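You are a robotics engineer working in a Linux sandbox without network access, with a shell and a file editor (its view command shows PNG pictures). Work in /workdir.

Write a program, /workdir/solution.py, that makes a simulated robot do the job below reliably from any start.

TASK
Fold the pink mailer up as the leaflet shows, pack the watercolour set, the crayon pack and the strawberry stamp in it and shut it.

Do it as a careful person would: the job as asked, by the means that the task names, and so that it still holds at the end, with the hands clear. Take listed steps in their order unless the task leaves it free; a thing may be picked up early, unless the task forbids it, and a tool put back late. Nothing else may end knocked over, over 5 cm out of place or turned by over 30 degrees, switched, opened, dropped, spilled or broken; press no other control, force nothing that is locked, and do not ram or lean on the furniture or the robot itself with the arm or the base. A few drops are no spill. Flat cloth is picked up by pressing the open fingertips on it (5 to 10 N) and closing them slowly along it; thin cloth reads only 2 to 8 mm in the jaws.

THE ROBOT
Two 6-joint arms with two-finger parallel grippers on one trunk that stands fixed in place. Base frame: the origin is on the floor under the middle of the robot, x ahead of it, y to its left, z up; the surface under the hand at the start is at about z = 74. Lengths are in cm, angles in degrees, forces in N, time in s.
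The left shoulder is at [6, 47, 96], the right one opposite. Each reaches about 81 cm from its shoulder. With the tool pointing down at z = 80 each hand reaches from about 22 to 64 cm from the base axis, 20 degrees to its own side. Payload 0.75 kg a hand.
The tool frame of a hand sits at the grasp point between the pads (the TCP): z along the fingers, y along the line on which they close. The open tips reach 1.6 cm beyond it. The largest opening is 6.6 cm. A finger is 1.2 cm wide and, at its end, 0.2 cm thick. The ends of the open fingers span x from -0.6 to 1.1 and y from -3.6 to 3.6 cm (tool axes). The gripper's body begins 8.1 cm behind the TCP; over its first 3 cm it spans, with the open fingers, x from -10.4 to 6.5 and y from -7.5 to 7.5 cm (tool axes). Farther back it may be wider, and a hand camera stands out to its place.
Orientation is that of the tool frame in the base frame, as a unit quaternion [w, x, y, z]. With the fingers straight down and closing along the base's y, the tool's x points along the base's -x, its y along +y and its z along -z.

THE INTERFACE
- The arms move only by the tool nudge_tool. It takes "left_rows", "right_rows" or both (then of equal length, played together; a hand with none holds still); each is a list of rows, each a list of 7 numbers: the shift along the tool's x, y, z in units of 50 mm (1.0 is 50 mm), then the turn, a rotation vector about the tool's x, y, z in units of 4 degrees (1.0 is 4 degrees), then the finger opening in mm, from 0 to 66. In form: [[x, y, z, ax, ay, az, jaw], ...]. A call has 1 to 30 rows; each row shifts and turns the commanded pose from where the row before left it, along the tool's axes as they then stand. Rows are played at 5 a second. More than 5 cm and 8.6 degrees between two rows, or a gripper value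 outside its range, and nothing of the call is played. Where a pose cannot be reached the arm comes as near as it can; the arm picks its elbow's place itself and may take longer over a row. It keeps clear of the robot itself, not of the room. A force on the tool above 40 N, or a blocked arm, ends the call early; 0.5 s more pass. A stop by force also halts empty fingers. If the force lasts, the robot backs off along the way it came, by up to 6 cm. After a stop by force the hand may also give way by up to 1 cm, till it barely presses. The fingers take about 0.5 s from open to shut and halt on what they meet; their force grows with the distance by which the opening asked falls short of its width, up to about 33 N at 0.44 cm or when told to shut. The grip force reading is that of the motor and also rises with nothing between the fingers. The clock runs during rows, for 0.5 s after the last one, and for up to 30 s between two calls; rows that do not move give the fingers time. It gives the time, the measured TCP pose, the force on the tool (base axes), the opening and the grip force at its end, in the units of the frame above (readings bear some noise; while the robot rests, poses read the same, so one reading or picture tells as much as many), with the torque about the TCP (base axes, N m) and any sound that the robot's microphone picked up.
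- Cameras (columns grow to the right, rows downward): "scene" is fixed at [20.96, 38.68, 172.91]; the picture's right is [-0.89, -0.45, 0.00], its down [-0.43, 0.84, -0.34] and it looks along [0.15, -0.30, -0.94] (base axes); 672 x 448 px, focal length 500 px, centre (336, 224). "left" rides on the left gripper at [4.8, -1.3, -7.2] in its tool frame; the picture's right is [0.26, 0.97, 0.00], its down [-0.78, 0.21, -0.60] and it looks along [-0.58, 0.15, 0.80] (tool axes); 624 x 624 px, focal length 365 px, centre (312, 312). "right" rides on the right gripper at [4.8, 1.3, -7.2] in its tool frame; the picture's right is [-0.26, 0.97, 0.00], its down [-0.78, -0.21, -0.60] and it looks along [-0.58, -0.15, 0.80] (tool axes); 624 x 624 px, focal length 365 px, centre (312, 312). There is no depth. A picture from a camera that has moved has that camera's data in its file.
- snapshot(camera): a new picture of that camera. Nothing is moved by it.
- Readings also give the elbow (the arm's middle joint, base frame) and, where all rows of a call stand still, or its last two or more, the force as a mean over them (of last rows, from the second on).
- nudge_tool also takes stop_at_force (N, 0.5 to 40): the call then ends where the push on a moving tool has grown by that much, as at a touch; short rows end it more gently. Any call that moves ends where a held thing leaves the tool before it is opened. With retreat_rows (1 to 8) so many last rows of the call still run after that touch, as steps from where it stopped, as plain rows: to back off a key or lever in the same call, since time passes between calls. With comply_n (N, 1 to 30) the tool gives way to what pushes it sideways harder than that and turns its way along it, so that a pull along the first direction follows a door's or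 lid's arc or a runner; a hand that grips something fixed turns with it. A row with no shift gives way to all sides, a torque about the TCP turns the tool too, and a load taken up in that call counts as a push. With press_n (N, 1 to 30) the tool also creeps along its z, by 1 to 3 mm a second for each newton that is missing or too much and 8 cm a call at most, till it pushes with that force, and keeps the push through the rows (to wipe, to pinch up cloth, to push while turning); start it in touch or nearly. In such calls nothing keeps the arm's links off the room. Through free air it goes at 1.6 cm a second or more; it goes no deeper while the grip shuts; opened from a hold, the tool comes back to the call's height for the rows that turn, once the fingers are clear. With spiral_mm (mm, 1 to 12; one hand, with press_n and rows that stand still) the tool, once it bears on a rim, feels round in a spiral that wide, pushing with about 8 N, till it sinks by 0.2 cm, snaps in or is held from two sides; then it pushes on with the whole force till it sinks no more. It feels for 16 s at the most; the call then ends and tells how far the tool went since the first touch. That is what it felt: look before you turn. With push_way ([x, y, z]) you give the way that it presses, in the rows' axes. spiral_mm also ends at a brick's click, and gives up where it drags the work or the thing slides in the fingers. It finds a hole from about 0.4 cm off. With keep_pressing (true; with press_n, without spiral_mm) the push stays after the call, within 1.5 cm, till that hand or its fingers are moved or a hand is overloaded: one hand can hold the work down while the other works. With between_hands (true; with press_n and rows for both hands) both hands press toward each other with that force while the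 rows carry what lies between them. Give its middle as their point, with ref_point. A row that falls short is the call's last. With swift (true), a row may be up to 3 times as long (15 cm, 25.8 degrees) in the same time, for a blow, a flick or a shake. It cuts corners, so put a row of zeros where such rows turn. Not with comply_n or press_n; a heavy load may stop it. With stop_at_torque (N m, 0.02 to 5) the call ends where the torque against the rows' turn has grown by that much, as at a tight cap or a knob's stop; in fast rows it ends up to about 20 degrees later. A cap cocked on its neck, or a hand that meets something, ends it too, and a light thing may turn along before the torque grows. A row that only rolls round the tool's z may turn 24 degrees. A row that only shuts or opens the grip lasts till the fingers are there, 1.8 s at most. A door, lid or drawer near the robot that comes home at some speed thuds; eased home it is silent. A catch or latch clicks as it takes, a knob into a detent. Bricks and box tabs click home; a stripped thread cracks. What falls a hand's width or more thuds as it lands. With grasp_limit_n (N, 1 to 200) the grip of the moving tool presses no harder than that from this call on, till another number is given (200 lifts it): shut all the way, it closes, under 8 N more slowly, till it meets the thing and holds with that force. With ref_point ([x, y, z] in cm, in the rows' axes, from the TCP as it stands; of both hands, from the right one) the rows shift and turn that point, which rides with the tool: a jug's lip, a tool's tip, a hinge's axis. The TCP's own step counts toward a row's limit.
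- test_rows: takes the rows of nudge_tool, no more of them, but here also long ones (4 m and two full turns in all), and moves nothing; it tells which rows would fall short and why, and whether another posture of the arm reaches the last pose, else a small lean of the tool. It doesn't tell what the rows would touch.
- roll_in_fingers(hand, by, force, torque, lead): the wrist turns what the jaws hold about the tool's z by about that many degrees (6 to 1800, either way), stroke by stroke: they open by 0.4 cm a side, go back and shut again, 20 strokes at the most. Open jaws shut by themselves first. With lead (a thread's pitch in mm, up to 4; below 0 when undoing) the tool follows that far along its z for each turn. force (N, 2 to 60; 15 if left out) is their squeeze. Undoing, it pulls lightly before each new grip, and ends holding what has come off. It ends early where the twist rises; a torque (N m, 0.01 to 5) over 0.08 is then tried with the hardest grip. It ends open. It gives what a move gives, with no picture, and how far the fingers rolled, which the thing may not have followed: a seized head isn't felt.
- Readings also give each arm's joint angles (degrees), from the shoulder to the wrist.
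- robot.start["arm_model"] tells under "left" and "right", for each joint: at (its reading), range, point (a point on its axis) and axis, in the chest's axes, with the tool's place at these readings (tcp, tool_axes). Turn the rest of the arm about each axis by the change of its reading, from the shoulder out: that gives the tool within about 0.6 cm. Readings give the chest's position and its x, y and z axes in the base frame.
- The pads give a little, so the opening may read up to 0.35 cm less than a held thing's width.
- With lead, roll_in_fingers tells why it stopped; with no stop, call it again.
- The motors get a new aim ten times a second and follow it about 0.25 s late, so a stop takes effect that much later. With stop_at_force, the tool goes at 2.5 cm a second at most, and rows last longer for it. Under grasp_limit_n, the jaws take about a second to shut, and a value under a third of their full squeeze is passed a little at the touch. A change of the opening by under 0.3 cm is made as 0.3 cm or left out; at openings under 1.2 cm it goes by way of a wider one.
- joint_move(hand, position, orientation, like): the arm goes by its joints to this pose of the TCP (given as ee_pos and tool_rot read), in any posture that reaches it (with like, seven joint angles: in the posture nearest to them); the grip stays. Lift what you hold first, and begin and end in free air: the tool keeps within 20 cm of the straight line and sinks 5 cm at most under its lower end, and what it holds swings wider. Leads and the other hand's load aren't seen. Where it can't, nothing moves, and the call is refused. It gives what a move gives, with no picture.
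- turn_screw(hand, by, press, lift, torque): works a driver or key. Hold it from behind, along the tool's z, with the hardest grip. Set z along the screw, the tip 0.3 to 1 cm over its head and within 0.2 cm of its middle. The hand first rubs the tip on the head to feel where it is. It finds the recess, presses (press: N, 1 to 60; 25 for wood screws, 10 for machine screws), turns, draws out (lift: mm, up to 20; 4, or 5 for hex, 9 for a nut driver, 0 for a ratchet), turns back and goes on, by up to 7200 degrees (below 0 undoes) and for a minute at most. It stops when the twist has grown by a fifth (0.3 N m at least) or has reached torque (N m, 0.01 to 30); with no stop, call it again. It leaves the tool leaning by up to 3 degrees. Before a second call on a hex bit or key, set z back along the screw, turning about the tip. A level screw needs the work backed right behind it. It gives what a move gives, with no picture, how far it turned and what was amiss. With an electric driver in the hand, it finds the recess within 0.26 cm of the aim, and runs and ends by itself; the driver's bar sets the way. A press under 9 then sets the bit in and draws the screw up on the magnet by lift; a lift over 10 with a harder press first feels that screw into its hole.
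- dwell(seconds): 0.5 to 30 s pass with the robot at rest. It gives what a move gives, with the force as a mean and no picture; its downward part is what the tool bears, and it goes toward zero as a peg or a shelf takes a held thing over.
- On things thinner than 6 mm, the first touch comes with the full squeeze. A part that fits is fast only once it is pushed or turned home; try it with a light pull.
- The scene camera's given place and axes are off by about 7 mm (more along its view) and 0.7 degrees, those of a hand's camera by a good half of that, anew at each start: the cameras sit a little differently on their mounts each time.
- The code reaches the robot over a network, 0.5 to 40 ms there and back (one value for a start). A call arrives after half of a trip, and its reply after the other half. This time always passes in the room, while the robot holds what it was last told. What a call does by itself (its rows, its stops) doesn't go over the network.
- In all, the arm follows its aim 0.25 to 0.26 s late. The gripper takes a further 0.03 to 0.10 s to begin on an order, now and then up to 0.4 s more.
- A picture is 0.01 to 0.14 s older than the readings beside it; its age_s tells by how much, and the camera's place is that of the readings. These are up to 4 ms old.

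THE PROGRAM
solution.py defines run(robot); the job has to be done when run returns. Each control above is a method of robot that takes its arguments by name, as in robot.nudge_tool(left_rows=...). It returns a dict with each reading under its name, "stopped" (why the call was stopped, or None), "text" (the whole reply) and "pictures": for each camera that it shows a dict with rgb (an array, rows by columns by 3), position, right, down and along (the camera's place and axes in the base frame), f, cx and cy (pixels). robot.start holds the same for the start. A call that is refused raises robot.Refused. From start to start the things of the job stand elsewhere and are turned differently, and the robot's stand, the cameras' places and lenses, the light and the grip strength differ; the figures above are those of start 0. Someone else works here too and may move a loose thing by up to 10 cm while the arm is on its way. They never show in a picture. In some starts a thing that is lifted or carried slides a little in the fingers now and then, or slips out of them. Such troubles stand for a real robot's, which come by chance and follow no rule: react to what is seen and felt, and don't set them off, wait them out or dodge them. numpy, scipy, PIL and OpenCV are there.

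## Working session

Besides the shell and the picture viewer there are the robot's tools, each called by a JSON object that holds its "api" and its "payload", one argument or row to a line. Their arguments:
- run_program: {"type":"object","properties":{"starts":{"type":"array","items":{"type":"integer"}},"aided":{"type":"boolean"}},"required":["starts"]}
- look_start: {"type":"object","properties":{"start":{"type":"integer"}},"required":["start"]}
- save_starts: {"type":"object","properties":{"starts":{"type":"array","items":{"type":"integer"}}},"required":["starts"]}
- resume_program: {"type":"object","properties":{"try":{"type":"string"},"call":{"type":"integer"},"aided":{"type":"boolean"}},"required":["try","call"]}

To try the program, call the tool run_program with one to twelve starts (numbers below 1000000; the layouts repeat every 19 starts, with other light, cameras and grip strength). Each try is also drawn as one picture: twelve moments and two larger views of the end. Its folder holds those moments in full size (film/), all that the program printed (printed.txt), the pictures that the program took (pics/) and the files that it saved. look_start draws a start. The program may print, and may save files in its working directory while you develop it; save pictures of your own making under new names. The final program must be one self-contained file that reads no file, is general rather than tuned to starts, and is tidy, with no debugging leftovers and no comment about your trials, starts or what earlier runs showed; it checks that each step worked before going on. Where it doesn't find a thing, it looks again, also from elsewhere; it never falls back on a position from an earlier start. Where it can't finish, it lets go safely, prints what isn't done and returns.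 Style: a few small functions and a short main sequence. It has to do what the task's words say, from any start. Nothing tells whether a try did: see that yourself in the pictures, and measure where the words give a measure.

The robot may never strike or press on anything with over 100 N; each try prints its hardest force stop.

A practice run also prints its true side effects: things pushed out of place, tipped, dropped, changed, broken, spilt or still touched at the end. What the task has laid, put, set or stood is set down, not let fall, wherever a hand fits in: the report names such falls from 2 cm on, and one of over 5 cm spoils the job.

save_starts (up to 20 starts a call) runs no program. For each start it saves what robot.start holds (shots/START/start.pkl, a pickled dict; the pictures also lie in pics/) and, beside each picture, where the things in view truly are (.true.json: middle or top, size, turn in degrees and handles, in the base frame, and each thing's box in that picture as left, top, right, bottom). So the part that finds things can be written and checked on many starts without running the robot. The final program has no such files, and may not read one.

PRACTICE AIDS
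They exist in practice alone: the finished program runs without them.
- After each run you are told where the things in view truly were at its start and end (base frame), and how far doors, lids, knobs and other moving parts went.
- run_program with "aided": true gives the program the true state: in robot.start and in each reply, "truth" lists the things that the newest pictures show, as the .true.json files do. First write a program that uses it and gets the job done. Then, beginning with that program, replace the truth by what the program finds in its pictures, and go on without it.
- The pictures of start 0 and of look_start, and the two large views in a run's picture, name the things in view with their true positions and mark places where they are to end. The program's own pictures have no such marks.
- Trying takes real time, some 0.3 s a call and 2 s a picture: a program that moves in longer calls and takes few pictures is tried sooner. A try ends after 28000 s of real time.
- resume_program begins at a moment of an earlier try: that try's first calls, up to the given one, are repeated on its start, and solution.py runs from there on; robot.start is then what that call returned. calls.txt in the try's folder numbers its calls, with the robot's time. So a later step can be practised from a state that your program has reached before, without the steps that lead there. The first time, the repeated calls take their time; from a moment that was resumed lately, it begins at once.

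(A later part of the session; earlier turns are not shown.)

View /tmp/m.png

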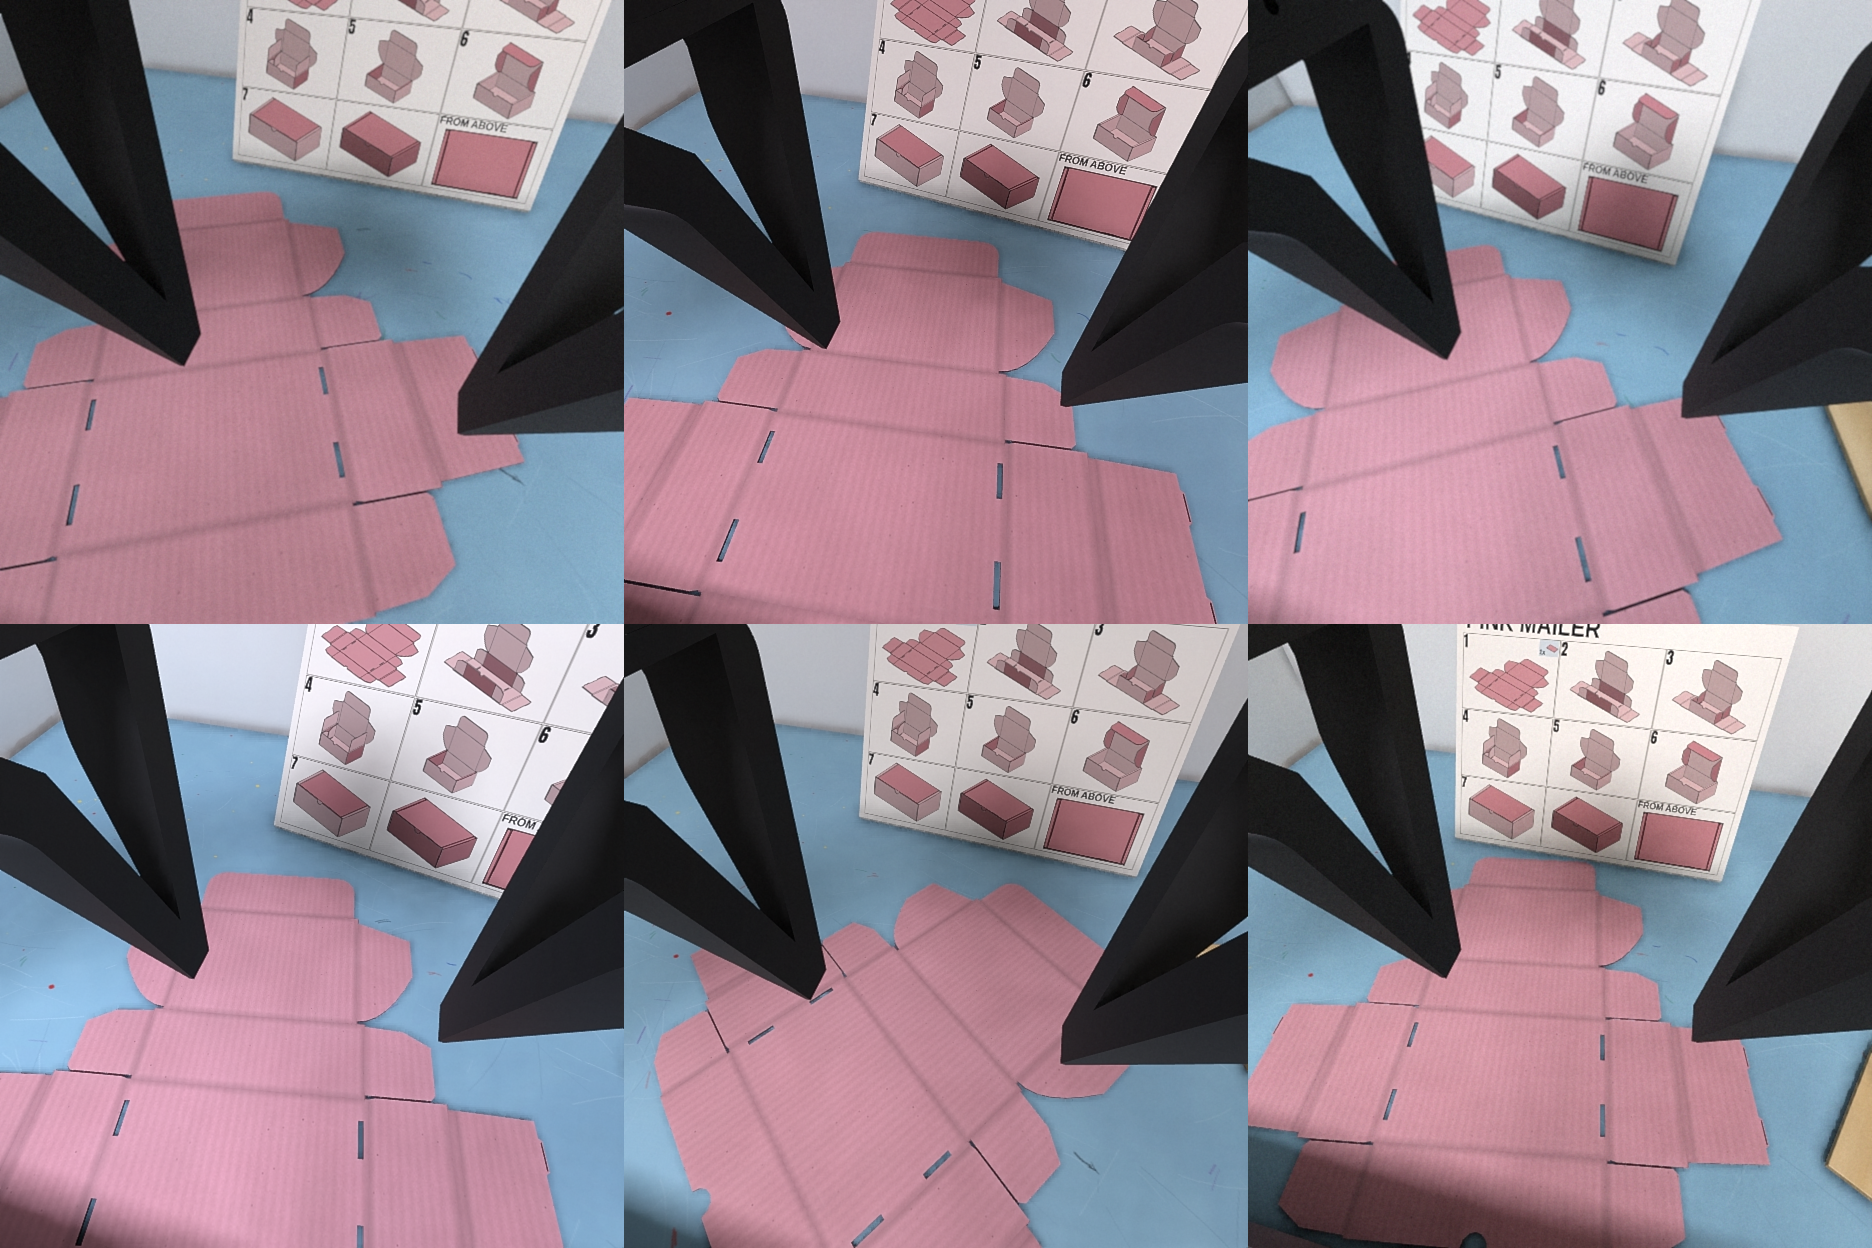

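```bash
cd /workdir; mkdir -p dev; cat > dev/lib0.py <<'EOF'
import numpy as np, json, pickle, os, time
from scipy.spatial.transform import Rotation as Rot
def qR(q): return Rot.from_quat([q[1],q[2],q[3],q[0]]).as_matrix()
def Rq(R):
    q=Rot.from_matrix(R).as_quat(); return [q[3],q[0],q[1],q[2]]
def unit(v):
    v=np.array(v,float); return v/np.linalg.norm(v)
def frame(z,y):
    z=unit(z); y=np.array(y,float); y=unit(y-z*(y@z)); return np.column_stack([np.cross(y,z),y,z])
def rows_between(p0,R0,p1,R1,jaw,n=None,step=3.0,turn=7.0):
    rv=Rot.from_matrix(R0.T@R1).as_rotvec()
    if n is None: n=max(1,int(np.ceil(max(np.linalg.norm(p1-p0)/step,np.degrees(np.linalg.norm(rv))/turn))))
    rows=[];R=R0
    for i in range(n):
        d=R.T@(p1-p0)/n
        rows.append([*(d/5.0),*(np.degrees(rv)/n/4),jaw]); R=R@Rot.from_rotvec(rv/n).as_matrix()
    return [[float(x) for x in r] for r in rows]
EOF
cat dev/lib0.py > solution.py; cat >> solution.py <<'EOF'
def show(r,tag):
    print(tag, r['stopped'], list(r['pictures'].keys()) if 'pictures' in r else None); print(r['text'])
def run(robot):
    print(os.getcwd(), os.listdir('.'), [a for a in dir(robot) if not a.startswith('_')])
    s=robot.start
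    print(json.dumps(s.get('truth')))
    p=np.array(s['left_ee_pos']);R=qR(s['left_tool_rot'])
    r=robot.nudge_tool(left_rows=[[0,0,0,0,0,0,66]]); show(r,'zero')
    r=robot.nudge_tool(left_rows=[[0,0,0,0,0,0,66]]); show(r,'zero')
    for i in range(3):
        r=robot.nudge_tool(left_rows=[[0,0.04,0,0,0,0,66]]); print('y+.2',r['left_ee_pos'],r['left_tool_rot'],r['left_force'],r['time_s'])
    for i in range(3):
        r=robot.nudge_tool(left_rows=[[0,-0.04,0,0,0,0,66]]); print('y-.2',r['left_ee_pos'],r['left_tool_rot'],r['left_force'],r['time_s'])
    p1=np.array([52,18,100.]);R1=frame([0.55,0,-1],[0,1,0])
    r=robot.nudge_tool(left_rows=rows_between(p,R,p1,R1,66)); show(r,'leaf')
    print(r.keys())
    r=robot.snapshot(camera='left'); show(r,'snap'); print(r.keys())
    p2=np.array([56,10,96.]);R2=frame([0.55,0,-1],[0,1,0])
    r=robot.nudge_tool(left_rows=rows_between(p1,R1,p2,R2,66)); show(r,'leaf')
    r=robot.snapshot(camera='left')
    p3=np.array([33,18,105.]);R3=frame([-0.55,0,-1],[0,1,0])
    r=robot.nudge_tool(left_rows=rows_between(p2,R2,p3,R3,66)); show(r,'leaf')
    r=robot.snapshot(camera='left')
    r=robot.snapshot(camera='scene')
    print(robot.test_rows(left_rows=[[0,0,1,0,0,0,66],[0,10,0,0,0,0,66]]))
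EOF
```

```text
(no output)
```

{"api": "run_program", "payload": {
  "starts": [0],
  "aided": true
}}

```text
start 0: the program ran to its end; ended at 12 s after 16 calls; force stops 0; side effects: none; picture: runs/002_start0/film.png
truly, at the start (base frame, cm): pink mailer middle [28.8, 18.9, 74.1], turned -97.0 degrees; watercolour set middle [45.3, -25.5, 75.7], turned 64.0 degrees; pink mailer inside top [29.2, 18.8, 74.3], turned -97.0 degrees; crayon pack middle [53.4, -29.1, 75.7], turned 69.0 degrees; strawberry stamp middle [37.3, -21.9, 75.8], turned 71.0 degrees; prize board middle [45.3, -25.5, 74.4], turned 66.0 degrees; pink mailer back wall middle [38.8, 17.6, 74.1], turned to -0.0 degrees (shut 90.0, open 0.0); pink mailer right back ear middle [37.0, 4.3, 74.1], turned to 0.0 degrees (shut 90.0, open 0.0); pink mailer right outer wall middle [27.1, 4.7, 74.1], turned to 0.0 degrees (shut 90.0, open 0.0); pink mailer right wall top middle [26.6, 1.0, 74.1], turned to 0.0 degrees (shut 90.0, open 0.0); pink mailer front wall middle [18.9, 20.1, 74.1], turned to 0.0 degrees (shut 90.0, open 0.0); pink mailer lid middle [48.6, 16.4, 74.1], turned to 0.0 degrees (shut 90.0, open 0.0); pink mailer right front ear middle [17.3, 6.7, 74.1], turned to -0.0 degrees (shut 90.0, open 0.0); pink mailer right inner wall middle [26.2, -2.6, 74.1], turned to 0.0 degrees (shut 90.0, open 0.0); pink mailer right lid wing middle [47.2, 4.2, 74.1], turned to 0.0 degrees (shut 90.0, open 0.0); pink mailer left back ear middle [40.3, 31.1, 74.1], turned to 0.0 degrees (shut 90.0, open 0.0)
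truly, at the end (base frame, cm): pink mailer middle [28.8, 18.9, 74.1], turned -97.0 degrees; watercolour set middle [45.3, -25.5, 75.7], turned 64.0 degrees; pink mailer inside top [29.2, 18.8, 74.3], turned -97.0 degrees; crayon pack middle [53.4, -29.1, 75.7], turned 69.0 degrees; strawberry stamp middle [37.3, -21.9, 75.8], turned 71.0 degrees; prize board middle [45.3, -25.5, 74.4], turned 66.0 degrees; pink mailer back wall middle [38.8, 17.6, 74.1], turned to -0.0 degrees (shut 90.0, open 0.0); pink mailer right back ear middle [37.0, 4.3, 74.1], turned to 0.0 degrees (shut 90.0, open 0.0); pink mailer right inner wall middle [26.2, -2.6, 74.1], turned to 0.0 degrees (shut 90.0, open 0.0); pink mailer right outer wall middle [27.1, 4.7, 74.1], turned to 0.0 degrees (shut 90.0, open 0.0); pink mailer front wall middle [18.9, 20.1, 74.1], turned to 0.0 degrees (shut 90.0, open 0.0); pink mailer left back ear middle [40.3, 31.1, 74.1], turned to 0.0 degrees (shut 90.0, open 0.0); pink mailer lid middle [48.6, 16.4, 74.1], turned to 0.0 degrees (shut 90.0, open 0.0); pink mailer left outer wall middle [30.6, 33.0, 74.1], turned to 0.0 degrees (shut 90.0, open 0.0); pink mailer right wall top middle [26.6, 1.0, 74.1], turned to 0.0 degrees (shut 90.0, open 0.0); pink mailer right front ear middle [17.3, 6.7, 74.1], turned to -0.0 degrees (shut 90.0, open 0.0)
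truly, parts that move: pink mailer back wall turns from 90 (shut) to 0 (open) degrees: -0 at the start, -0 to -0 on the way, -0 at the end; pink mailer right back ear turns from 90 (shut) to 0 (open) degrees: 0 at the start, 0 to 0 on the way, 0 at the end; pink mailer right outer wall turns from 90 (shut) to 0 (open) degrees: 0 at the start, 0 to 0 on the way, 0 at the end; pink mailer right wall top turns from 90 (shut) to 0 (open) degrees: 0 at the start, 0 to 0 on the way, 0 at the end; pink mailer front wall turns from 90 (shut) to 0 (open) degrees: 0 at the start, 0 to 0 on the way, 0 at the end; pink mailer lid turns from 90 (shut) to 0 (open) degrees: 0 at the start, 0 to 0 on the way, 0 at the end; pink mailer right front ear turns from 90 (shut) to 0 (open) degrees: -0 at the start, -0 to -0 on the way, -0 at the end; pink mailer right inner wall turns from 90 (shut) to 0 (open) degrees: 0 at the start, 0 to 0 on the way, 0 at the end
0, 'tilt': 0, 'foot_top_z': [74.9, 76.5]}, {'name': 'pink mailer inside', 'top': [29.2, 18.8, 74.3], 'size': [17.2, 10.6], 'yaw': -97.0}, {'name': 'crayon pack', 'centre': [53.4, -29.1, 75.7], 'size': [9.2, 5.4, 1.7], 'yaw': 69.0, 'tilt': 0, 'foot_top_z': [74.9, 76.6]}, {'name': 'strawberry stamp', 'centre': [37.3, -21.9, 75.8], 'size': [4.5, 4.5, 1.8], 'yaw': 71.0, 'tilt': 0, 'foot_top_z': [74.9, 76.7]}, {'name': 'prize board', 'centre': [45.3, -25.5, 74.4], 'size': [14.0, 26.0, 0.9], 'yaw': 66.0, 'tilt': 0, 'foot_top_z': [74.0, 74.9]}, {'name': 'pink mailer back wall', 'centre': [38.8, 17.6, 74.1], 'moves': 'turns', 'axis': [-0.12, -0.99, 0.0], 'pivot': [35.4, 18.1, 74.1], 'now': -0.0, 'shut_open': [90.0, 0.0]}, {'name': 'pink mailer right back ear', 'centre': [37.0, 4.3, 74.1], 'handles': [[36.3, 1.9, 74.1]], 'moves': 'turns',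 'axis': [-0.99, 0.12, 0.0], 'pivot': [37.6, 7.2, 74.1], 'now': 0.0, 'shut_open': [90.0, 0.0]}, {'name': 'pink mailer right inner wall', 'centre': [26.2, -2.6, 74.1], 'handles': [[25.8, -5.2, 74.1]], 'moves': 'turns', 'axis': [-0.99, 0.12, 0.0], 'pivot': [26.6, 0.7, 74.1], 'now': 0.0, 'shut_open': [90.0, 0.0]}, {'name': 'pink mailer right outer wall', 'centre': [27.1, 4.7, 74.1], 'moves': 'turns', 'axis': [-0.99, 0.12, 0.0], 'pivot': [27.5, 8.1, 74.1], 'now': 0.0, 'shut_open': [90.0, 0.0]}, {'name': 'pink mailer front wall', 'centre': [18.9, 20.1, 74.1], 'moves': 'turns', 'axis': [0.12, 0.99, 0.0], 'pivot': [22.2, 19.7, 74.1], 'now': 0.0, 'shut_open': [90.0, 0.0]}, {'name': 'pink mailer left back ear', 'centre': [40.3, 31.1, 74.1], 'handles': [[40.2, 33.5, 74.1]], 'moves': 'turns', 'axis': [0.99, -0.12, 0.0], 'pivot': [40.2, 28.0, 74.1], 'now': 0.0, 'shut_open': [90.0, 0.0]}, {'name': 'pink mailer lid', 'centre': [48.6, 16.4, 74.1], 'moves': 'turns', 'axis': [-0.12, -0.99, 0.0], 'pivot': [42.2, 17.2, 74.1], 'now': 0.0, 'shut_open': [90.0, 0.0]}, {'name': 'pink mailer left outer wall', 'centre': [30.6, 33.0, 74.1], 'moves': 'turns', 'axis': [0.99, -0.12, 0.0], 'pivot': [30.2, 29.6, 74.1], 'now': 0.0, 'shut_open': [90.0, 0.0]}, {'name': 'pink mailer right wall top', 'centre': [26.6, 1.0, 74.1], 'moves': 'turns', 'axis': [-0.99, 0.12, 0.0], 'pivot': [26.7, 1.4, 74.1], 'now': 0.0, 'shut_open': [90.0, 0.0]}, {'name': 'pink mailer right front ear', 'centre': [17.3, 6.7, 74.1], 'handles': [[17.4, 4.2, 74.1]], 'moves': 'turns', 'axis': [-0.99, 0.12, 0.0], 'pivot': [17.5, 9.7, 74.1], 'now': -0.0, 'shut_open': [90.0, 0.0]}], 'pictures': {}}
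```

```bash
cd /workdir; ls -R runs | head -60; cut -c1-600 runs/002_start0/printed.txt | head -150; cat runs/002_start0/calls.txt | cut -c1-200
```

```text
runs:
002_start0

runs/002_start0:
calls.txt
film
film.png
pics
printed.txt
solution.py

runs/002_start0/film:
00_0s.png
01_0s.png
02_5s.png
03_5s.png
04_5s.png
05_12s.png
06_12s.png
07_12s.png
08_12s.png
09_12s.png
10_12s.png
11_12s.png

runs/002_start0/pics:
000_left.json
000_left.png
000_right.json
000_right.png
000_scene.json
000_scene.png
011_left.json
011_left.png
013_left.json
013_left.png
016_left.json
016_left.png
017_scene.json
017_scene.png
/workdir/runs/002_start0 ['.link', 'solution.py', 'printed.txt', 'pics'] ['Refused', 'start']
[{"name": "pink mailer", "centre": [28.8, 18.9, 74.1], "size": [21.6, 13.3, 0.3], "yaw": -97.0, "tilt": 0, "foot_top_z": [74.0, 74.3]}, {"name": "watercolour set", "centre": [45.3, -25.5, 75.7], "size": [11.0, 5.0, 1.6], "yaw": 64.0, "tilt": 0, "foot_top_z": [74.9, 76.5]}, {"name": "pink mailer inside", "top": [29.2, 18.8, 74.3], "size": [17.2, 10.6], "yaw": -97.0}, {"name": "crayon pack", "centre": [53.4, -29.1, 75.7], "size": [9.2, 5.4, 1.7], "yaw": 69.0, "tilt": 0, "foot_top_z": [74.9, 76.6]}, {"name": "strawberry stamp", "centre": [37.3, -21.9, 75.8], "size": [4.5, 4.5, 1.8], "yaw": 71.0, 
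zero None []
time_s: 0.8
left_ee_pos: [32.93, 12.78, 103.15]
left_tool_rot: [-0.005, 0.001, 1.0, 0.005]
left_force: [-5.3, 4.8, -4.2]
left_mean force: [-3.39, 3.87, -2.98]
left_moment: [-0.17, -0.25, 0.0]
left_grip_width: 6.61
left_finger_force: 0.1
left_joint angles: [51.7, 15.7, 0.0, 74.6, 0.2, 90.6, 51.6]
left_elbow: [14.58, 36.11, 123.3]
right_ee_pos: [37.52, -18.38, 101.34]
right_tool_rot: [-0.005, -0.002, 1.0, -0.004]
right_force: [-5.0, -2.7, -2.4]
right_mean force: [-2.9, -1.91, -1.54]
right_moment: [0.05, -0.14, -0.1]
right_grip_width: 6.61
right_finger_force: 0.1
right_joint angles: [42.2, 13.7, 0.0, 80.9, 0.1, 86.1, 42.0]
right_elbow: [15.59, -38.3, 123.69]
left joints allow a turn about the tool's z of: [220.0, -120.0]
chest position: [-0.0, 0.0, 96.0]
chest axes: [[1.0, 0.0, 0.0], [0.0, 1.0, 0.0], [0.0, 0.0, 1.0]]
zero None []
time_s: 1.5
left_ee_pos: [32.93, 12.78, 103.16]
left_tool_rot: [-0.005, 0.001, 1.0, 0.005]
left_force: [-4.2, 4.2, -3.6]
left_mean force: [-4.28, 4.89, -3.86]
left_moment: [-0.15, -0.23, 0.03]
left_grip_width: 6.61
left_finger_force: 0.0
left_joint angles: [51.7, 15.7, 0.0, 74.6, 0.2, 90.6, 51.6]
left_elbow: [14.58, 36.11, 123.3]
right_ee_pos: [37.52, -18.38, 101.35]
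right_tool_rot: [-0.005, -0.002, 1.0, -0.004]
right_force: [-4.1, -3.0, -1.9]
right_mean force: [-3.35, -2.43, -1.77]
right_moment: [0.03, -0.2, -0.01]
right_grip_width: 6.61
right_finger_force: 0.1
right_joint angles: [42.2, 13.7, 0.0, 80.9, 0.1, 86.1, 42.0]
right_elbow: [15.59, -38.3, 123.69]
left joints allow a turn about the tool's z of: [220.0, -120.0]
chest position: [-0.0, 0.0, 96.0]
chest axes: [[1.0, 0.0, 0.0], [0.0, 1.0, 0.0], [0.0, 0.0, 1.0]]
y+.2 [32.98, 12.81, 103.17] [-0.005, 0.001, 1.0, 0.004] [-0.2, -1.1, -0.9] 2.2
y+.2 [33.04, 13.01, 102.89] [-0.007, 0.001, 1.0, 0.007] [7.5, -9.4, 4.4] 3.1
y+.2 [33.02, 13.09, 102.67] [-0.008, 0.0, 1.0, 0.009] [8.7, -10.8, 4.4] 3.8
y-.2 [33.03, 13.08, 102.67] [-0.007, 0.0, 1.0, 0.008] [3.7, -5.4, 1.6] 4.5
y-.2 [32.99, 13.05, 102.69] [-0.007, 0.001, 1.0, 0.008] [-2.1, 4.5, -5.9] 5.3
y-.2 [32.96, 12.84, 102.9] [-0.005, 0.001, 1.0, 0.005] [-5.8, 8.4, -6.8] 6.0
leaf None []
time_s: 8.0
left_ee_pos: [51.63, 17.92, 100.52]
left_tool_rot: [0.246, -0.001, 0.969, -0.005]
left_force: [-7.2, 5.3, 0.1]
left_moment: [0.08, 0.23, 0.12]
left_grip_width: 6.61
left_finger_force: 0.0
left_joint angles: [38.6, 21.4, 0.0, 75.7, -19.3, 61.1, 44.8]
left_elbow: [18.9, 36.69, 121.79]
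right_ee_pos: [37.55, -18.39, 101.37]
right_tool_rot: [-0.005, -0.001, 1.0, -0.002]
right_force: [-0.5, -0.8, 0.6]
right_moment: [0.0, -0.11, 0.01]
right_grip_width: 6.61
right_finger_force: 0.1
right_joint angles: [42.1, 13.7, 0.0, 80.8, 0.1, 86.1, 42.0]
right_elbow: [15.59, -38.3, 123.69]
left joints allow a turn about the tool's z of: [220.0, -130.0]
chest position: [-0.0, 0.0, 96.0]
chest axes: [[1.0, 0.0, 0.0], [0.0, 1.0, 0.0], [0.0, 0.0, 1.0]]
dict_keys(['stopped', 'text', 'time_s', 'left_ee_pos', 'left_tool_rot', 'left_force', 'left_moment', 'left_grip_width', 'left_finger_force', 'left_joint angles', 'left_elbow', 'right_ee_pos', 'right_tool_rot', 'right_force', 'right_moment', 'right_grip_width', 'right_finger_force', 'right_joint angles', 'right_elbow', "left joints allow a turn about the tool's z of", 'chest position', 'chest axes', 'truth', 'pictures'])
snap None ['left']
taken
dict_keys(['stopped', 'text', 'taken', 'truth', 'pictures'])
leaf None []
time_s: 9.4
left_ee_pos: [55.91, 10.2, 96.32]
left_tool_rot: [0.246, 0.001, 0.969, -0.003]
left_force: [-16.2, 14.9, -3.9]
left_moment: [-0.19, -0.09, -0.1]
left_grip_width: 6.61
left_finger_force: 0.0
left_joint angles: [42.3, 42.3, 0.0, 48.4, -19.9, 68.6, 46.1]
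left_elbow: [24.2, 30.51, 114.2]
right_ee_pos: [37.56, -18.4, 101.37]
right_tool_rot: [-0.005, -0.001, 1.0, -0.002]
right_force: [-1.5, 0.2, 0.3]
right_moment: [0.0, -0.1, -0.04]
right_grip_width: 6.61
right_finger_force: 0.1
right_joint angles: [42.1, 13.7, 0.0, 80.8, 0.2, 86.1, 42.0]
right_elbow: [15.59, -38.3, 123.69]
left joints allow a turn about the tool's z of: [220.0, -120.0]
chest position: [-0.0, 0.0, 96.0]
chest axes: [[1.0, 0.0, 0.0], [0.0, 1.0, 0.0], [0.0, 0.0, 1.0]]
leaf None []
time_s: 11.8
left_ee_pos: [33.28, 17.63, 104.12]
left_tool_rot: [-0.253, 0.001, 0.967, 0.003]
left_force: [13.8, -11.3, 3.6]
left_moment: [-0.12, -0.28, 0.09]
left_grip_width: 6.61
left_finger_force: 0.1
left_joint angles: [38.5, 23.4, 0.0, 66.0, 19.1, 113.4, 42.4]
left_elbow: [19.61, 36.21, 121.21]
right_ee_pos: [37.56, -18.4, 101.37]
right_tool_rot: [-0.005, -0.001, 1.0, -0.002]
right_force: [-1.7, -0.4, 0.1]
right_moment: [-0.01, -0.1, -0.03]
right_grip_width: 6.61
right_finger_force: 0.2
right_joint angles: [42.1, 13.7, 0.0, 80.8, 0.2, 86.1, 41.9]
right_elbow: [15.59, -38.3, 123.69]
left joints allow a turn about the tool's z of: [210.0, -130.0]
chest position: [-0.0, 0.0, 96.0]
chest axes: [[1.0, 0.0, 0.0], [0.0, 1.0, 0.0], [0.0, 0.0, 1.0]]
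{'stopped': None, 'text': 'every row is in reach', 'every row is in reach': '', 'truth': [{'name': 'pink mailer', 'centre': [28.8, 18.9, 74.1], 'size': [21.6, 13.3, 0.3], 'yaw': -97.0, 'tilt': 0, 'foot_top_z': [74.0, 74.3]}, {'name': 'watercolour set', 'centre': [45.3, -25.5, 75.7], 'size': [11.0, 5.0, 1.6], 'yaw': 64.0, 'tilt': 0, 'foot_top_z': [74.9, 76.5]}, {'name': 'pink mailer inside', 'top': [29.2, 18.8, 74.3], 'size': [17.2, 10.6], 'yaw': -97.0}, {'name': 'crayon pack', 'centre': [53.4, -29.1, 75.7], 'size': [9.2, 5.4, 1.7], 'yaw': 69.0, 'tilt': 0, 'foot_top_z': [74.9, 76.6]}, {'name': 
1 0.8 s nudge_tool
2 1.5 s nudge_tool
3 2.2 s nudge_tool
4 3.1 s nudge_tool
5 3.8 s nudge_tool
6 4.5 s nudge_tool
7 5.3 s nudge_tool
8 6.0 s nudge_tool
9 8.0 s nudge_tool
10 8.0 s snapshot
11 9.4 s nudge_tool
12 9.4 s snapshot
13 11.8 s nudge_tool
14 11.9 s snapshot
15 11.9 s snapshot
16 11.9 s test_rows
```

View /workdir/runs/002_start0/film.png

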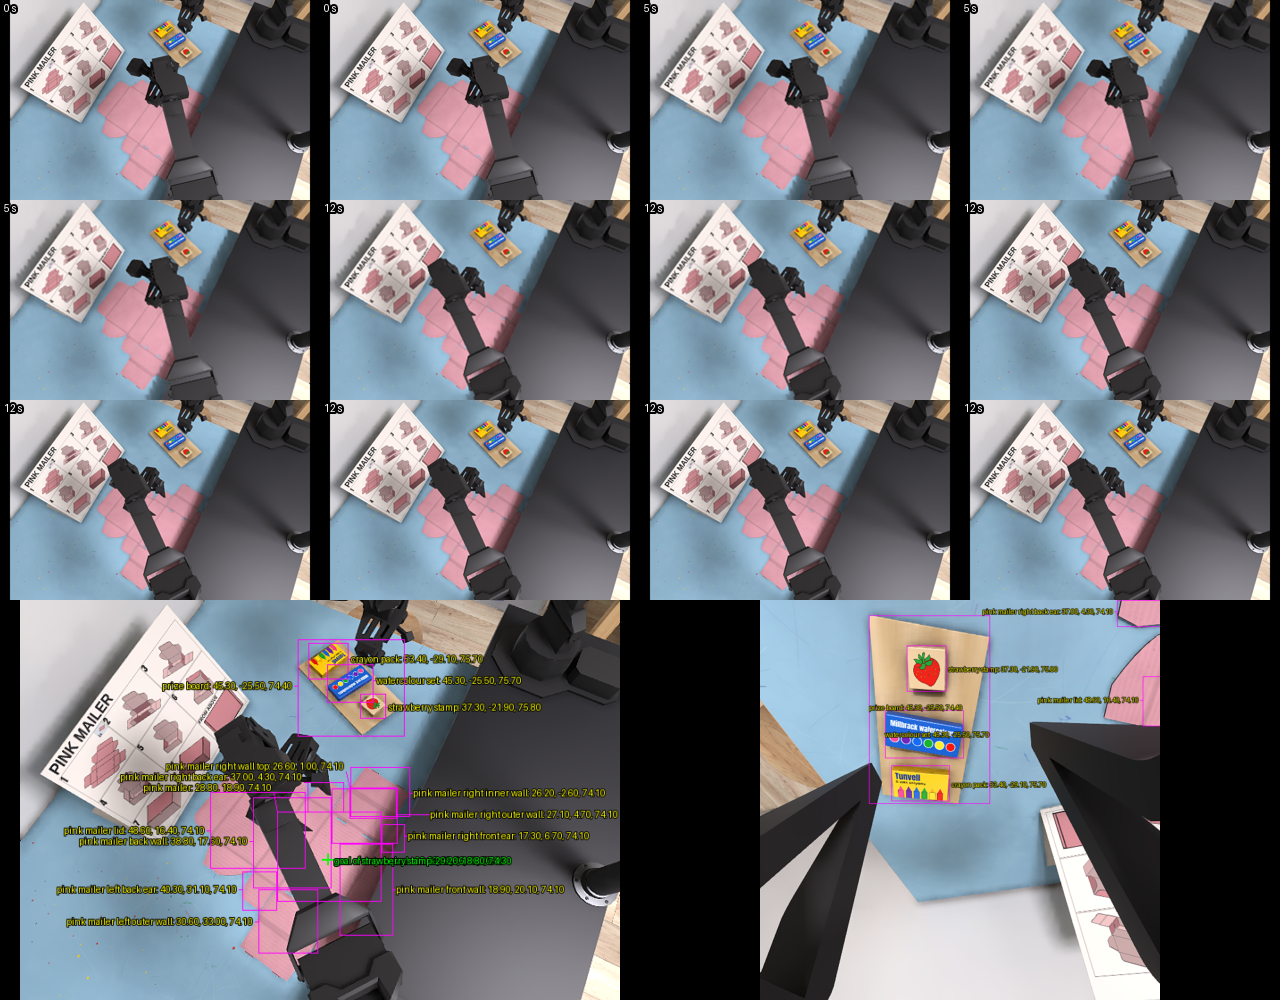

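```bash
cd /workdir; python3 -c "
from PIL import Image
ims=[Image.open(f'runs/002_start0/pics/{i}_left.png').rotate(180) for i in ['011','013','016']]
W=Image.new('RGB',(624*3,624))
for j,im in enumerate(ims): W.paste(im,((j%3)*624,(j//3)*624))
W.save(f'/tmp/m.png')
"
```

```text
(no output)
```

View /tmp/m.png

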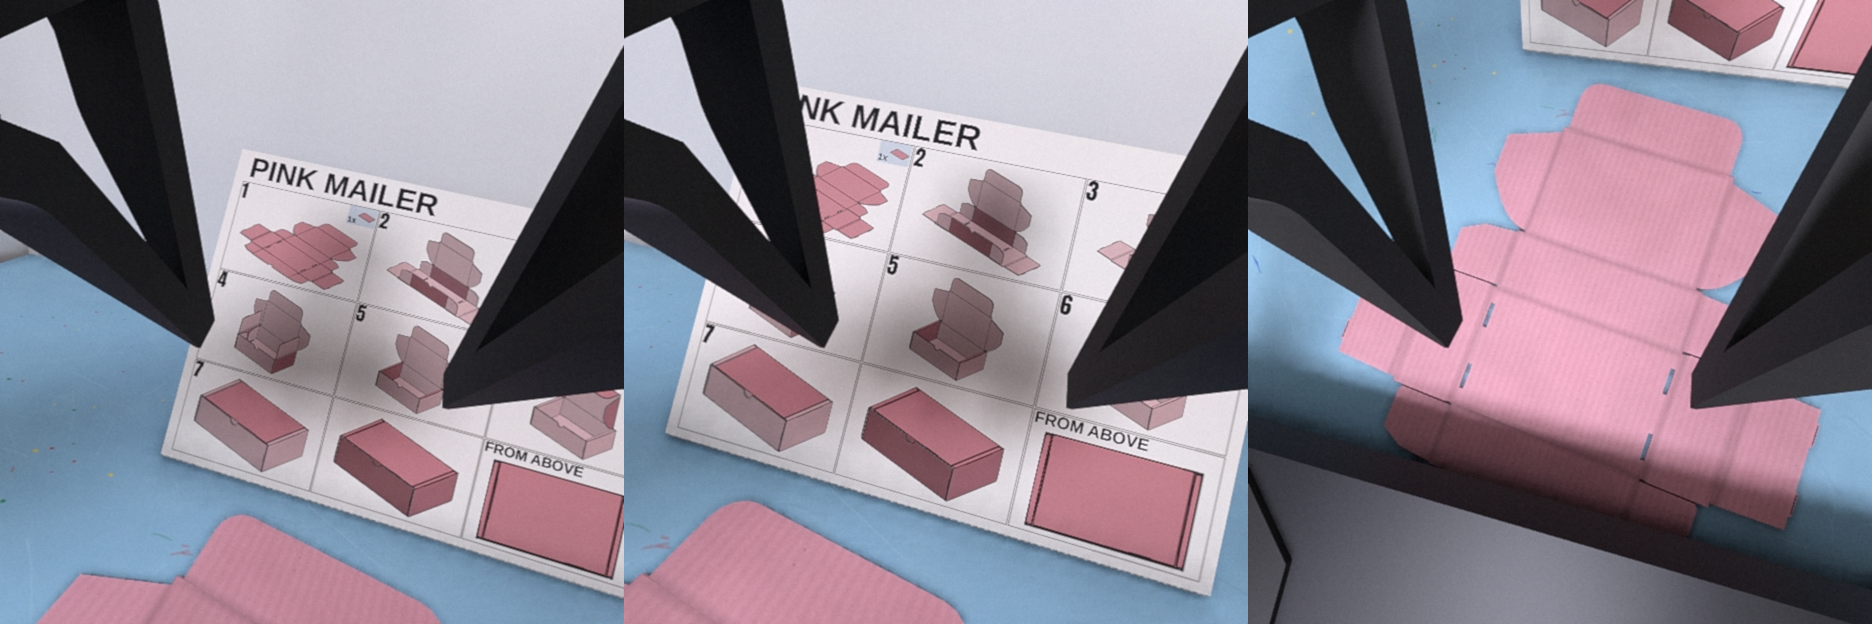

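```bash
cd /workdir; cat dev/lib0.py > solution.py; cat >> solution.py <<'EOF'
def run(robot):
    s=robot.start
    st={h:[np.array(s[h+'_ee_pos']),qR(s[h+'_tool_rot'])] for h in ('left','right')}
    log=[]
    def go(h,p,R,jaw=66,snap=()):
        p=np.array(p,float)
        rows=rows_between(st[h][0],st[h][1],p,R,jaw)
        for i in range(0,len(rows),30): r=robot.nudge_tool(**{h+'_rows':rows[i:i+30]})
        st[h]=[p,R]
        print(p,r[h+'_ee_pos'],r[h+'_tool_rot'],r['stopped'],r[h+'_joint angles'])
        for c in snap:
            q=robot.snapshot(camera=c); log.append((c,r,q['pictures'][c]))
    R=frame([0.35,0,-1],[0,1,0])
    go('left',[58,18,100],R,66,['left'])
    go('left',[58,3,100],R,66,['left'])
    go('left',[58,3,93],R,66,['left'])
    go('left',[58,18,93],R,66,['left'])
    R=frame([-0.5,0,-1],[0,1,0])
    go('left',[45,18,95],R,66,['left'])
    go('left',[35,18,95],R,66,['left'])
    go('left',[35,30,95],R,66,['left'])
    go('left',[35,5,95],R,66,['left'])
    R=frame([0,0,-1],[0,1,0])
    go('left',[35,5,100],R,66,['left'])
    go('right',[45,-25,100],frame([0,0,-1],[-1,0,0]),66,['right','scene'])
    go('right',[40,-15,100],frame([0,0.6,-1],[-1,0,0]),66,['right','scene'])
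    go('left',[35,5,100],frame([0,0,-1],[-1,0,0]),66,['right'])
    go('left',[35,5,100],frame([0,0,-1],[-1,0,0]),0,['right','left'])
    go('left',[35,5,100],frame([0,0,-1],[0,1,0]),0,['right','left'])
    pickle.dump(log,open('log.pkl','wb'))
EOF
```

```text
(no output)
```

{"api": "run_program", "payload": {
  "starts": [0]
}}

```text
start 0: the program ran to its end; ended at 27 s after 32 calls; force stops 0; side effects: none; picture: runs/003_start0/film.png
truly, at the start (base frame, cm): pink mailer middle [28.8, 18.9, 74.1], turned -97.0 degrees; watercolour set middle [45.3, -25.5, 75.7], turned 64.0 degrees; pink mailer inside top [29.2, 18.8, 74.3], turned -97.0 degrees; crayon pack middle [53.4, -29.1, 75.7], turned 69.0 degrees; strawberry stamp middle [37.3, -21.9, 75.8], turned 71.0 degrees; prize board middle [45.3, -25.5, 74.4], turned 66.0 degrees; pink mailer back wall middle [38.8, 17.6, 74.1], turned to -0.0 degrees (shut 90.0, open 0.0); pink mailer right back ear middle [37.0, 4.3, 74.1], turned to 0.0 degrees (shut 90.0, open 0.0); pink mailer right outer wall middle [27.1, 4.7, 74.1], turned to 0.0 degrees (shut 90.0, open 0.0); pink mailer right wall top middle [26.6, 1.0, 74.1], turned to 0.0 degrees (shut 90.0, open 0.0); pink mailer front wall middle [18.9, 20.1, 74.1], turned to 0.0 degrees (shut 90.0, open 0.0); pink mailer lid middle [48.6, 16.4, 74.1], turned to 0.0 degrees (shut 90.0, open 0.0); pink mailer right front ear middle [17.3, 6.7, 74.1], turned to -0.0 degrees (shut 90.0, open 0.0); pink mailer right inner wall middle [26.2, -2.6, 74.1], turned to 0.0 degrees (shut 90.0, open 0.0); pink mailer right lid wing middle [47.2, 4.2, 74.1], turned to 0.0 degrees (shut 90.0, open 0.0); pink mailer left back ear middle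 [40.3, 31.1, 74.1], turned to 0.0 degrees (shut 90.0, open 0.0)
truly, at the end (base frame, cm): pink mailer middle [28.8, 18.9, 74.1], turned -97.0 degrees; watercolour set middle [45.3, -25.5, 75.7], turned 64.0 degrees; pink mailer inside top [29.2, 18.8, 74.3], turned -97.0 degrees; crayon pack middle [53.4, -29.1, 75.7], turned 69.0 degrees; strawberry stamp middle [37.3, -21.9, 75.8], turned 71.0 degrees; pink mailer back wall middle [38.8, 17.6, 74.1], turned to -0.0 degrees (shut 90.0, open 0.0); prize board middle [45.3, -25.5, 74.4], turned 66.0 degrees; pink mailer right back ear middle [37.0, 4.3, 74.1], turned to 0.0 degrees (shut 90.0, open 0.0); pink mailer right outer wall middle [27.1, 4.7, 74.1], turned to 0.0 degrees (shut 90.0, open 0.0); pink mailer lid middle [48.6, 16.4, 74.1], turned to 0.0 degrees (shut 90.0, open 0.0); pink mailer left back ear middle [40.3, 31.1, 74.1], turned to 0.0 degrees (shut 90.0, open 0.0); pink mailer front wall middle [18.9, 20.1, 74.1], turned to 0.0 degrees (shut 90.0, open 0.0); pink mailer right wall top middle [26.6, 1.0, 74.1], turned to 0.0 degrees (shut 90.0, open 0.0); pink mailer right lid wing middle [47.2, 4.2, 74.1], turned to 0.0 degrees (shut 90.0, open 0.0); pink mailer left outer wall middle [30.6, 33.0, 74.1], turned to 0.0 degrees (shut 90.0, open 0.0); pink mailer right inner wall middle [26.2, -2.6, 74.1], turned to 0.0 degrees (shut 90.0, open 0.0)
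truly, parts that move: pink mailer back wall turns from 90 (shut) to 0 (open) degrees: -0 at the start, -0 to -0 on the way, -0 at the end; pink mailer right back ear turns from 90 (shut) to 0 (open) degrees: 0 at the start, 0 to 0 on the way, 0 at the end; pink mailer right outer wall turns from 90 (shut) to 0 (open) degrees: 0 at the start, 0 to 0 on the way, 0 at the end; pink mailer right wall top turns from 90 (shut) to 0 (open) degrees: 0 at the start, 0 to 0 on the way, 0 at the end; pink mailer front wall turns from 90 (shut) to 0 (open) degrees: 0 at the start, 0 to 0 on the way, 0 at the end; pink mailer lid turns from 90 (shut) to 0 (open) degrees: 0 at the start, 0 to 0 on the way, 0 at the end; pink mailer right front ear turns from 90 (shut) to 0 (open) degrees: -0 at the start, -0 to -0 on the way, -0 at the end; pink mailer right inner wall turns from 90 (shut) to 0 (open) degrees: 0 at the start, 0 to 0 on the way, 0 at the end
[ 58.  18. 100.] [57.68, 17.94, 100.37] [0.165, -0.003, 0.986, -0.004] None [32.6, 40.4, 0.0, 41.4, -9.8, 82.0, 32.8]
[ 58.   3. 100.] [57.91, 14.13, 100.43] [0.167, -0.002, 0.986, -0.004] None [35.8, 54.5, 0.0, 14.5, -10.8, 94.8, 33.5]
[58.  3. 93.] [57.77, 14.12, 90.63] [0.149, 0.001, 0.989, 0.008] None [35.8, 49.3, 0.0, 43.2, -11.0, 74.3, 37.4]
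[58. 18. 93.] [57.68, 28.97, 91.27] [0.15, 0.0, 0.989, 0.001] None [21.6, 30.6, 0.0, 75.8, -7.6, 57.7, 24.7]
[45. 18. 95.] [44.76, 28.97, 95.27] [-0.224, 0.003, 0.975, -0.005] None [20.6, 32.5, 0.0, 66.8, 9.7, 104.8, 20.7]
[35. 18. 95.] [35.03, 29.0, 94.39] [-0.24, 0.0, 0.971, 0.001] None [25.2, 16.9, 0.0, 94.4, 11.4, 94.1, 23.4]
[35. 30. 95.] [34.82, 40.72, 94.27] [-0.241, 0.001, 0.97, -0.005] None [9.0, 10.6, 0.0, 104.0, 4.8, 93.0, 7.9]
[35.  5. 95.] [34.8, 16.32, 95.43] [-0.227, 0.0, 0.974, -0.003] None [39.1, 27.6, 0.0, 74.9, 16.7, 97.9, 38.3]
[ 35.   5. 100.] [34.97, 16.1, 99.16] [-0.01, 0.002, 1.0, 0.004] None [46.6, 14.2, 0.0, 84.5, 0.5, 82.5, 46.3]
[ 45. -25. 100.] [44.82, -25.07, 100.21] [0.001, -0.706, 0.708, 0.002] None [29.3, 17.4, 0.0, 77.6, 0.3, 84.8, -60.6]
[ 40. -15. 100.] [40.3, -15.24, 99.34] [0.178, -0.682, 0.684, 0.187] None [32.3, 11.5, 0.0, 93.1, 28.9, 62.2, -68.4]
[ 35.   5. 100.] [34.87, 16.13, 99.32] [-0.003, -0.704, 0.71, 0.009] None [46.8, 13.8, 0.0, 84.6, 0.3, 82.5, 136.1]
[ 35.   5. 100.] [34.88, 16.12, 99.36] [-0.002, -0.707, 0.708, 0.009] None [46.8, 13.8, 0.0, 84.6, 0.3, 82.5, 136.6]
[ 35.   5. 100.] [34.89, 16.07, 99.39] [-0.006, -0.003, 1.0, 0.003] None [46.8, 13.7, 0.0, 84.6, 0.3, 82.5, 47.1]
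```

```bash
cd /workdir; ls runs/003_start0/pics/*.png; cat > dev/mont.py <<'EOF'
import sys
from PIL import Image, ImageDraw
def mont(files,out='/tmp/m.png',cols=3,rot=True,scale=1.0):
    ims=[]
    for f in files:
        im=Image.open(f).convert('RGB')
        if rot and im.size[0]==im.size[1]: im=im.rotate(180)
        if scale!=1: im=im.resize((int(im.size[0]*scale),int(im.size[1]*scale)),Image.LANCZOS)
        ImageDraw.Draw(im).text((3,3),f.split('/')[-1],fill=(255,255,0))
        ims.append(im)
    w=max(i.size[0] for i in ims);h=max(i.size[1] for i in ims)
    cols=min(cols,len(ims))
    W=Image.new('RGB',(w*cols,h*((len(ims)+cols-1)//cols)))
    for j,im in enumerate(ims): W.paste(im,((j%cols)*w,(j//cols)*h))
    W.save(out)
if __name__=='__main__':
    mont(sys.argv[4:],sys.argv[1],int(sys.argv[2]),scale=float(sys.argv[3]))
EOF
f=($(ls runs/003_start0/pics/*.png | tail -n +4)); python3 dev/mont.py /tmp/m.png 3 1 ${f[@]:0:6};  python3 dev/mont.py /tmp/m2.png 3 1 ${f[@]:9:9}
```

```text
runs/003_start0/pics/000_left.png
runs/003_start0/pics/000_right.png
runs/003_start0/pics/000_scene.png
runs/003_start0/pics/002_left.png
runs/003_start0/pics/004_left.png
runs/003_start0/pics/006_left.png
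runs/003_start0/pics/009_left.png
runs/003_start0/pics/011_left.png
runs/003_start0/pics/013_left.png
runs/003_start0/pics/015_left.png
runs/003_start0/pics/018_left.png
runs/003_start0/pics/020_left.png
runs/003_start0/pics/022_right.png
runs/003_start0/pics/023_scene.png
runs/003_start0/pics/025_right.png
runs/003_start0/pics/026_scene.png
runs/003_start0/pics/028_right.png
runs/003_start0/pics/030_right.png
runs/003_start0/pics/031_left.png
runs/003_start0/pics/034_right.png
runs/003_start0/pics/035_left.png
```

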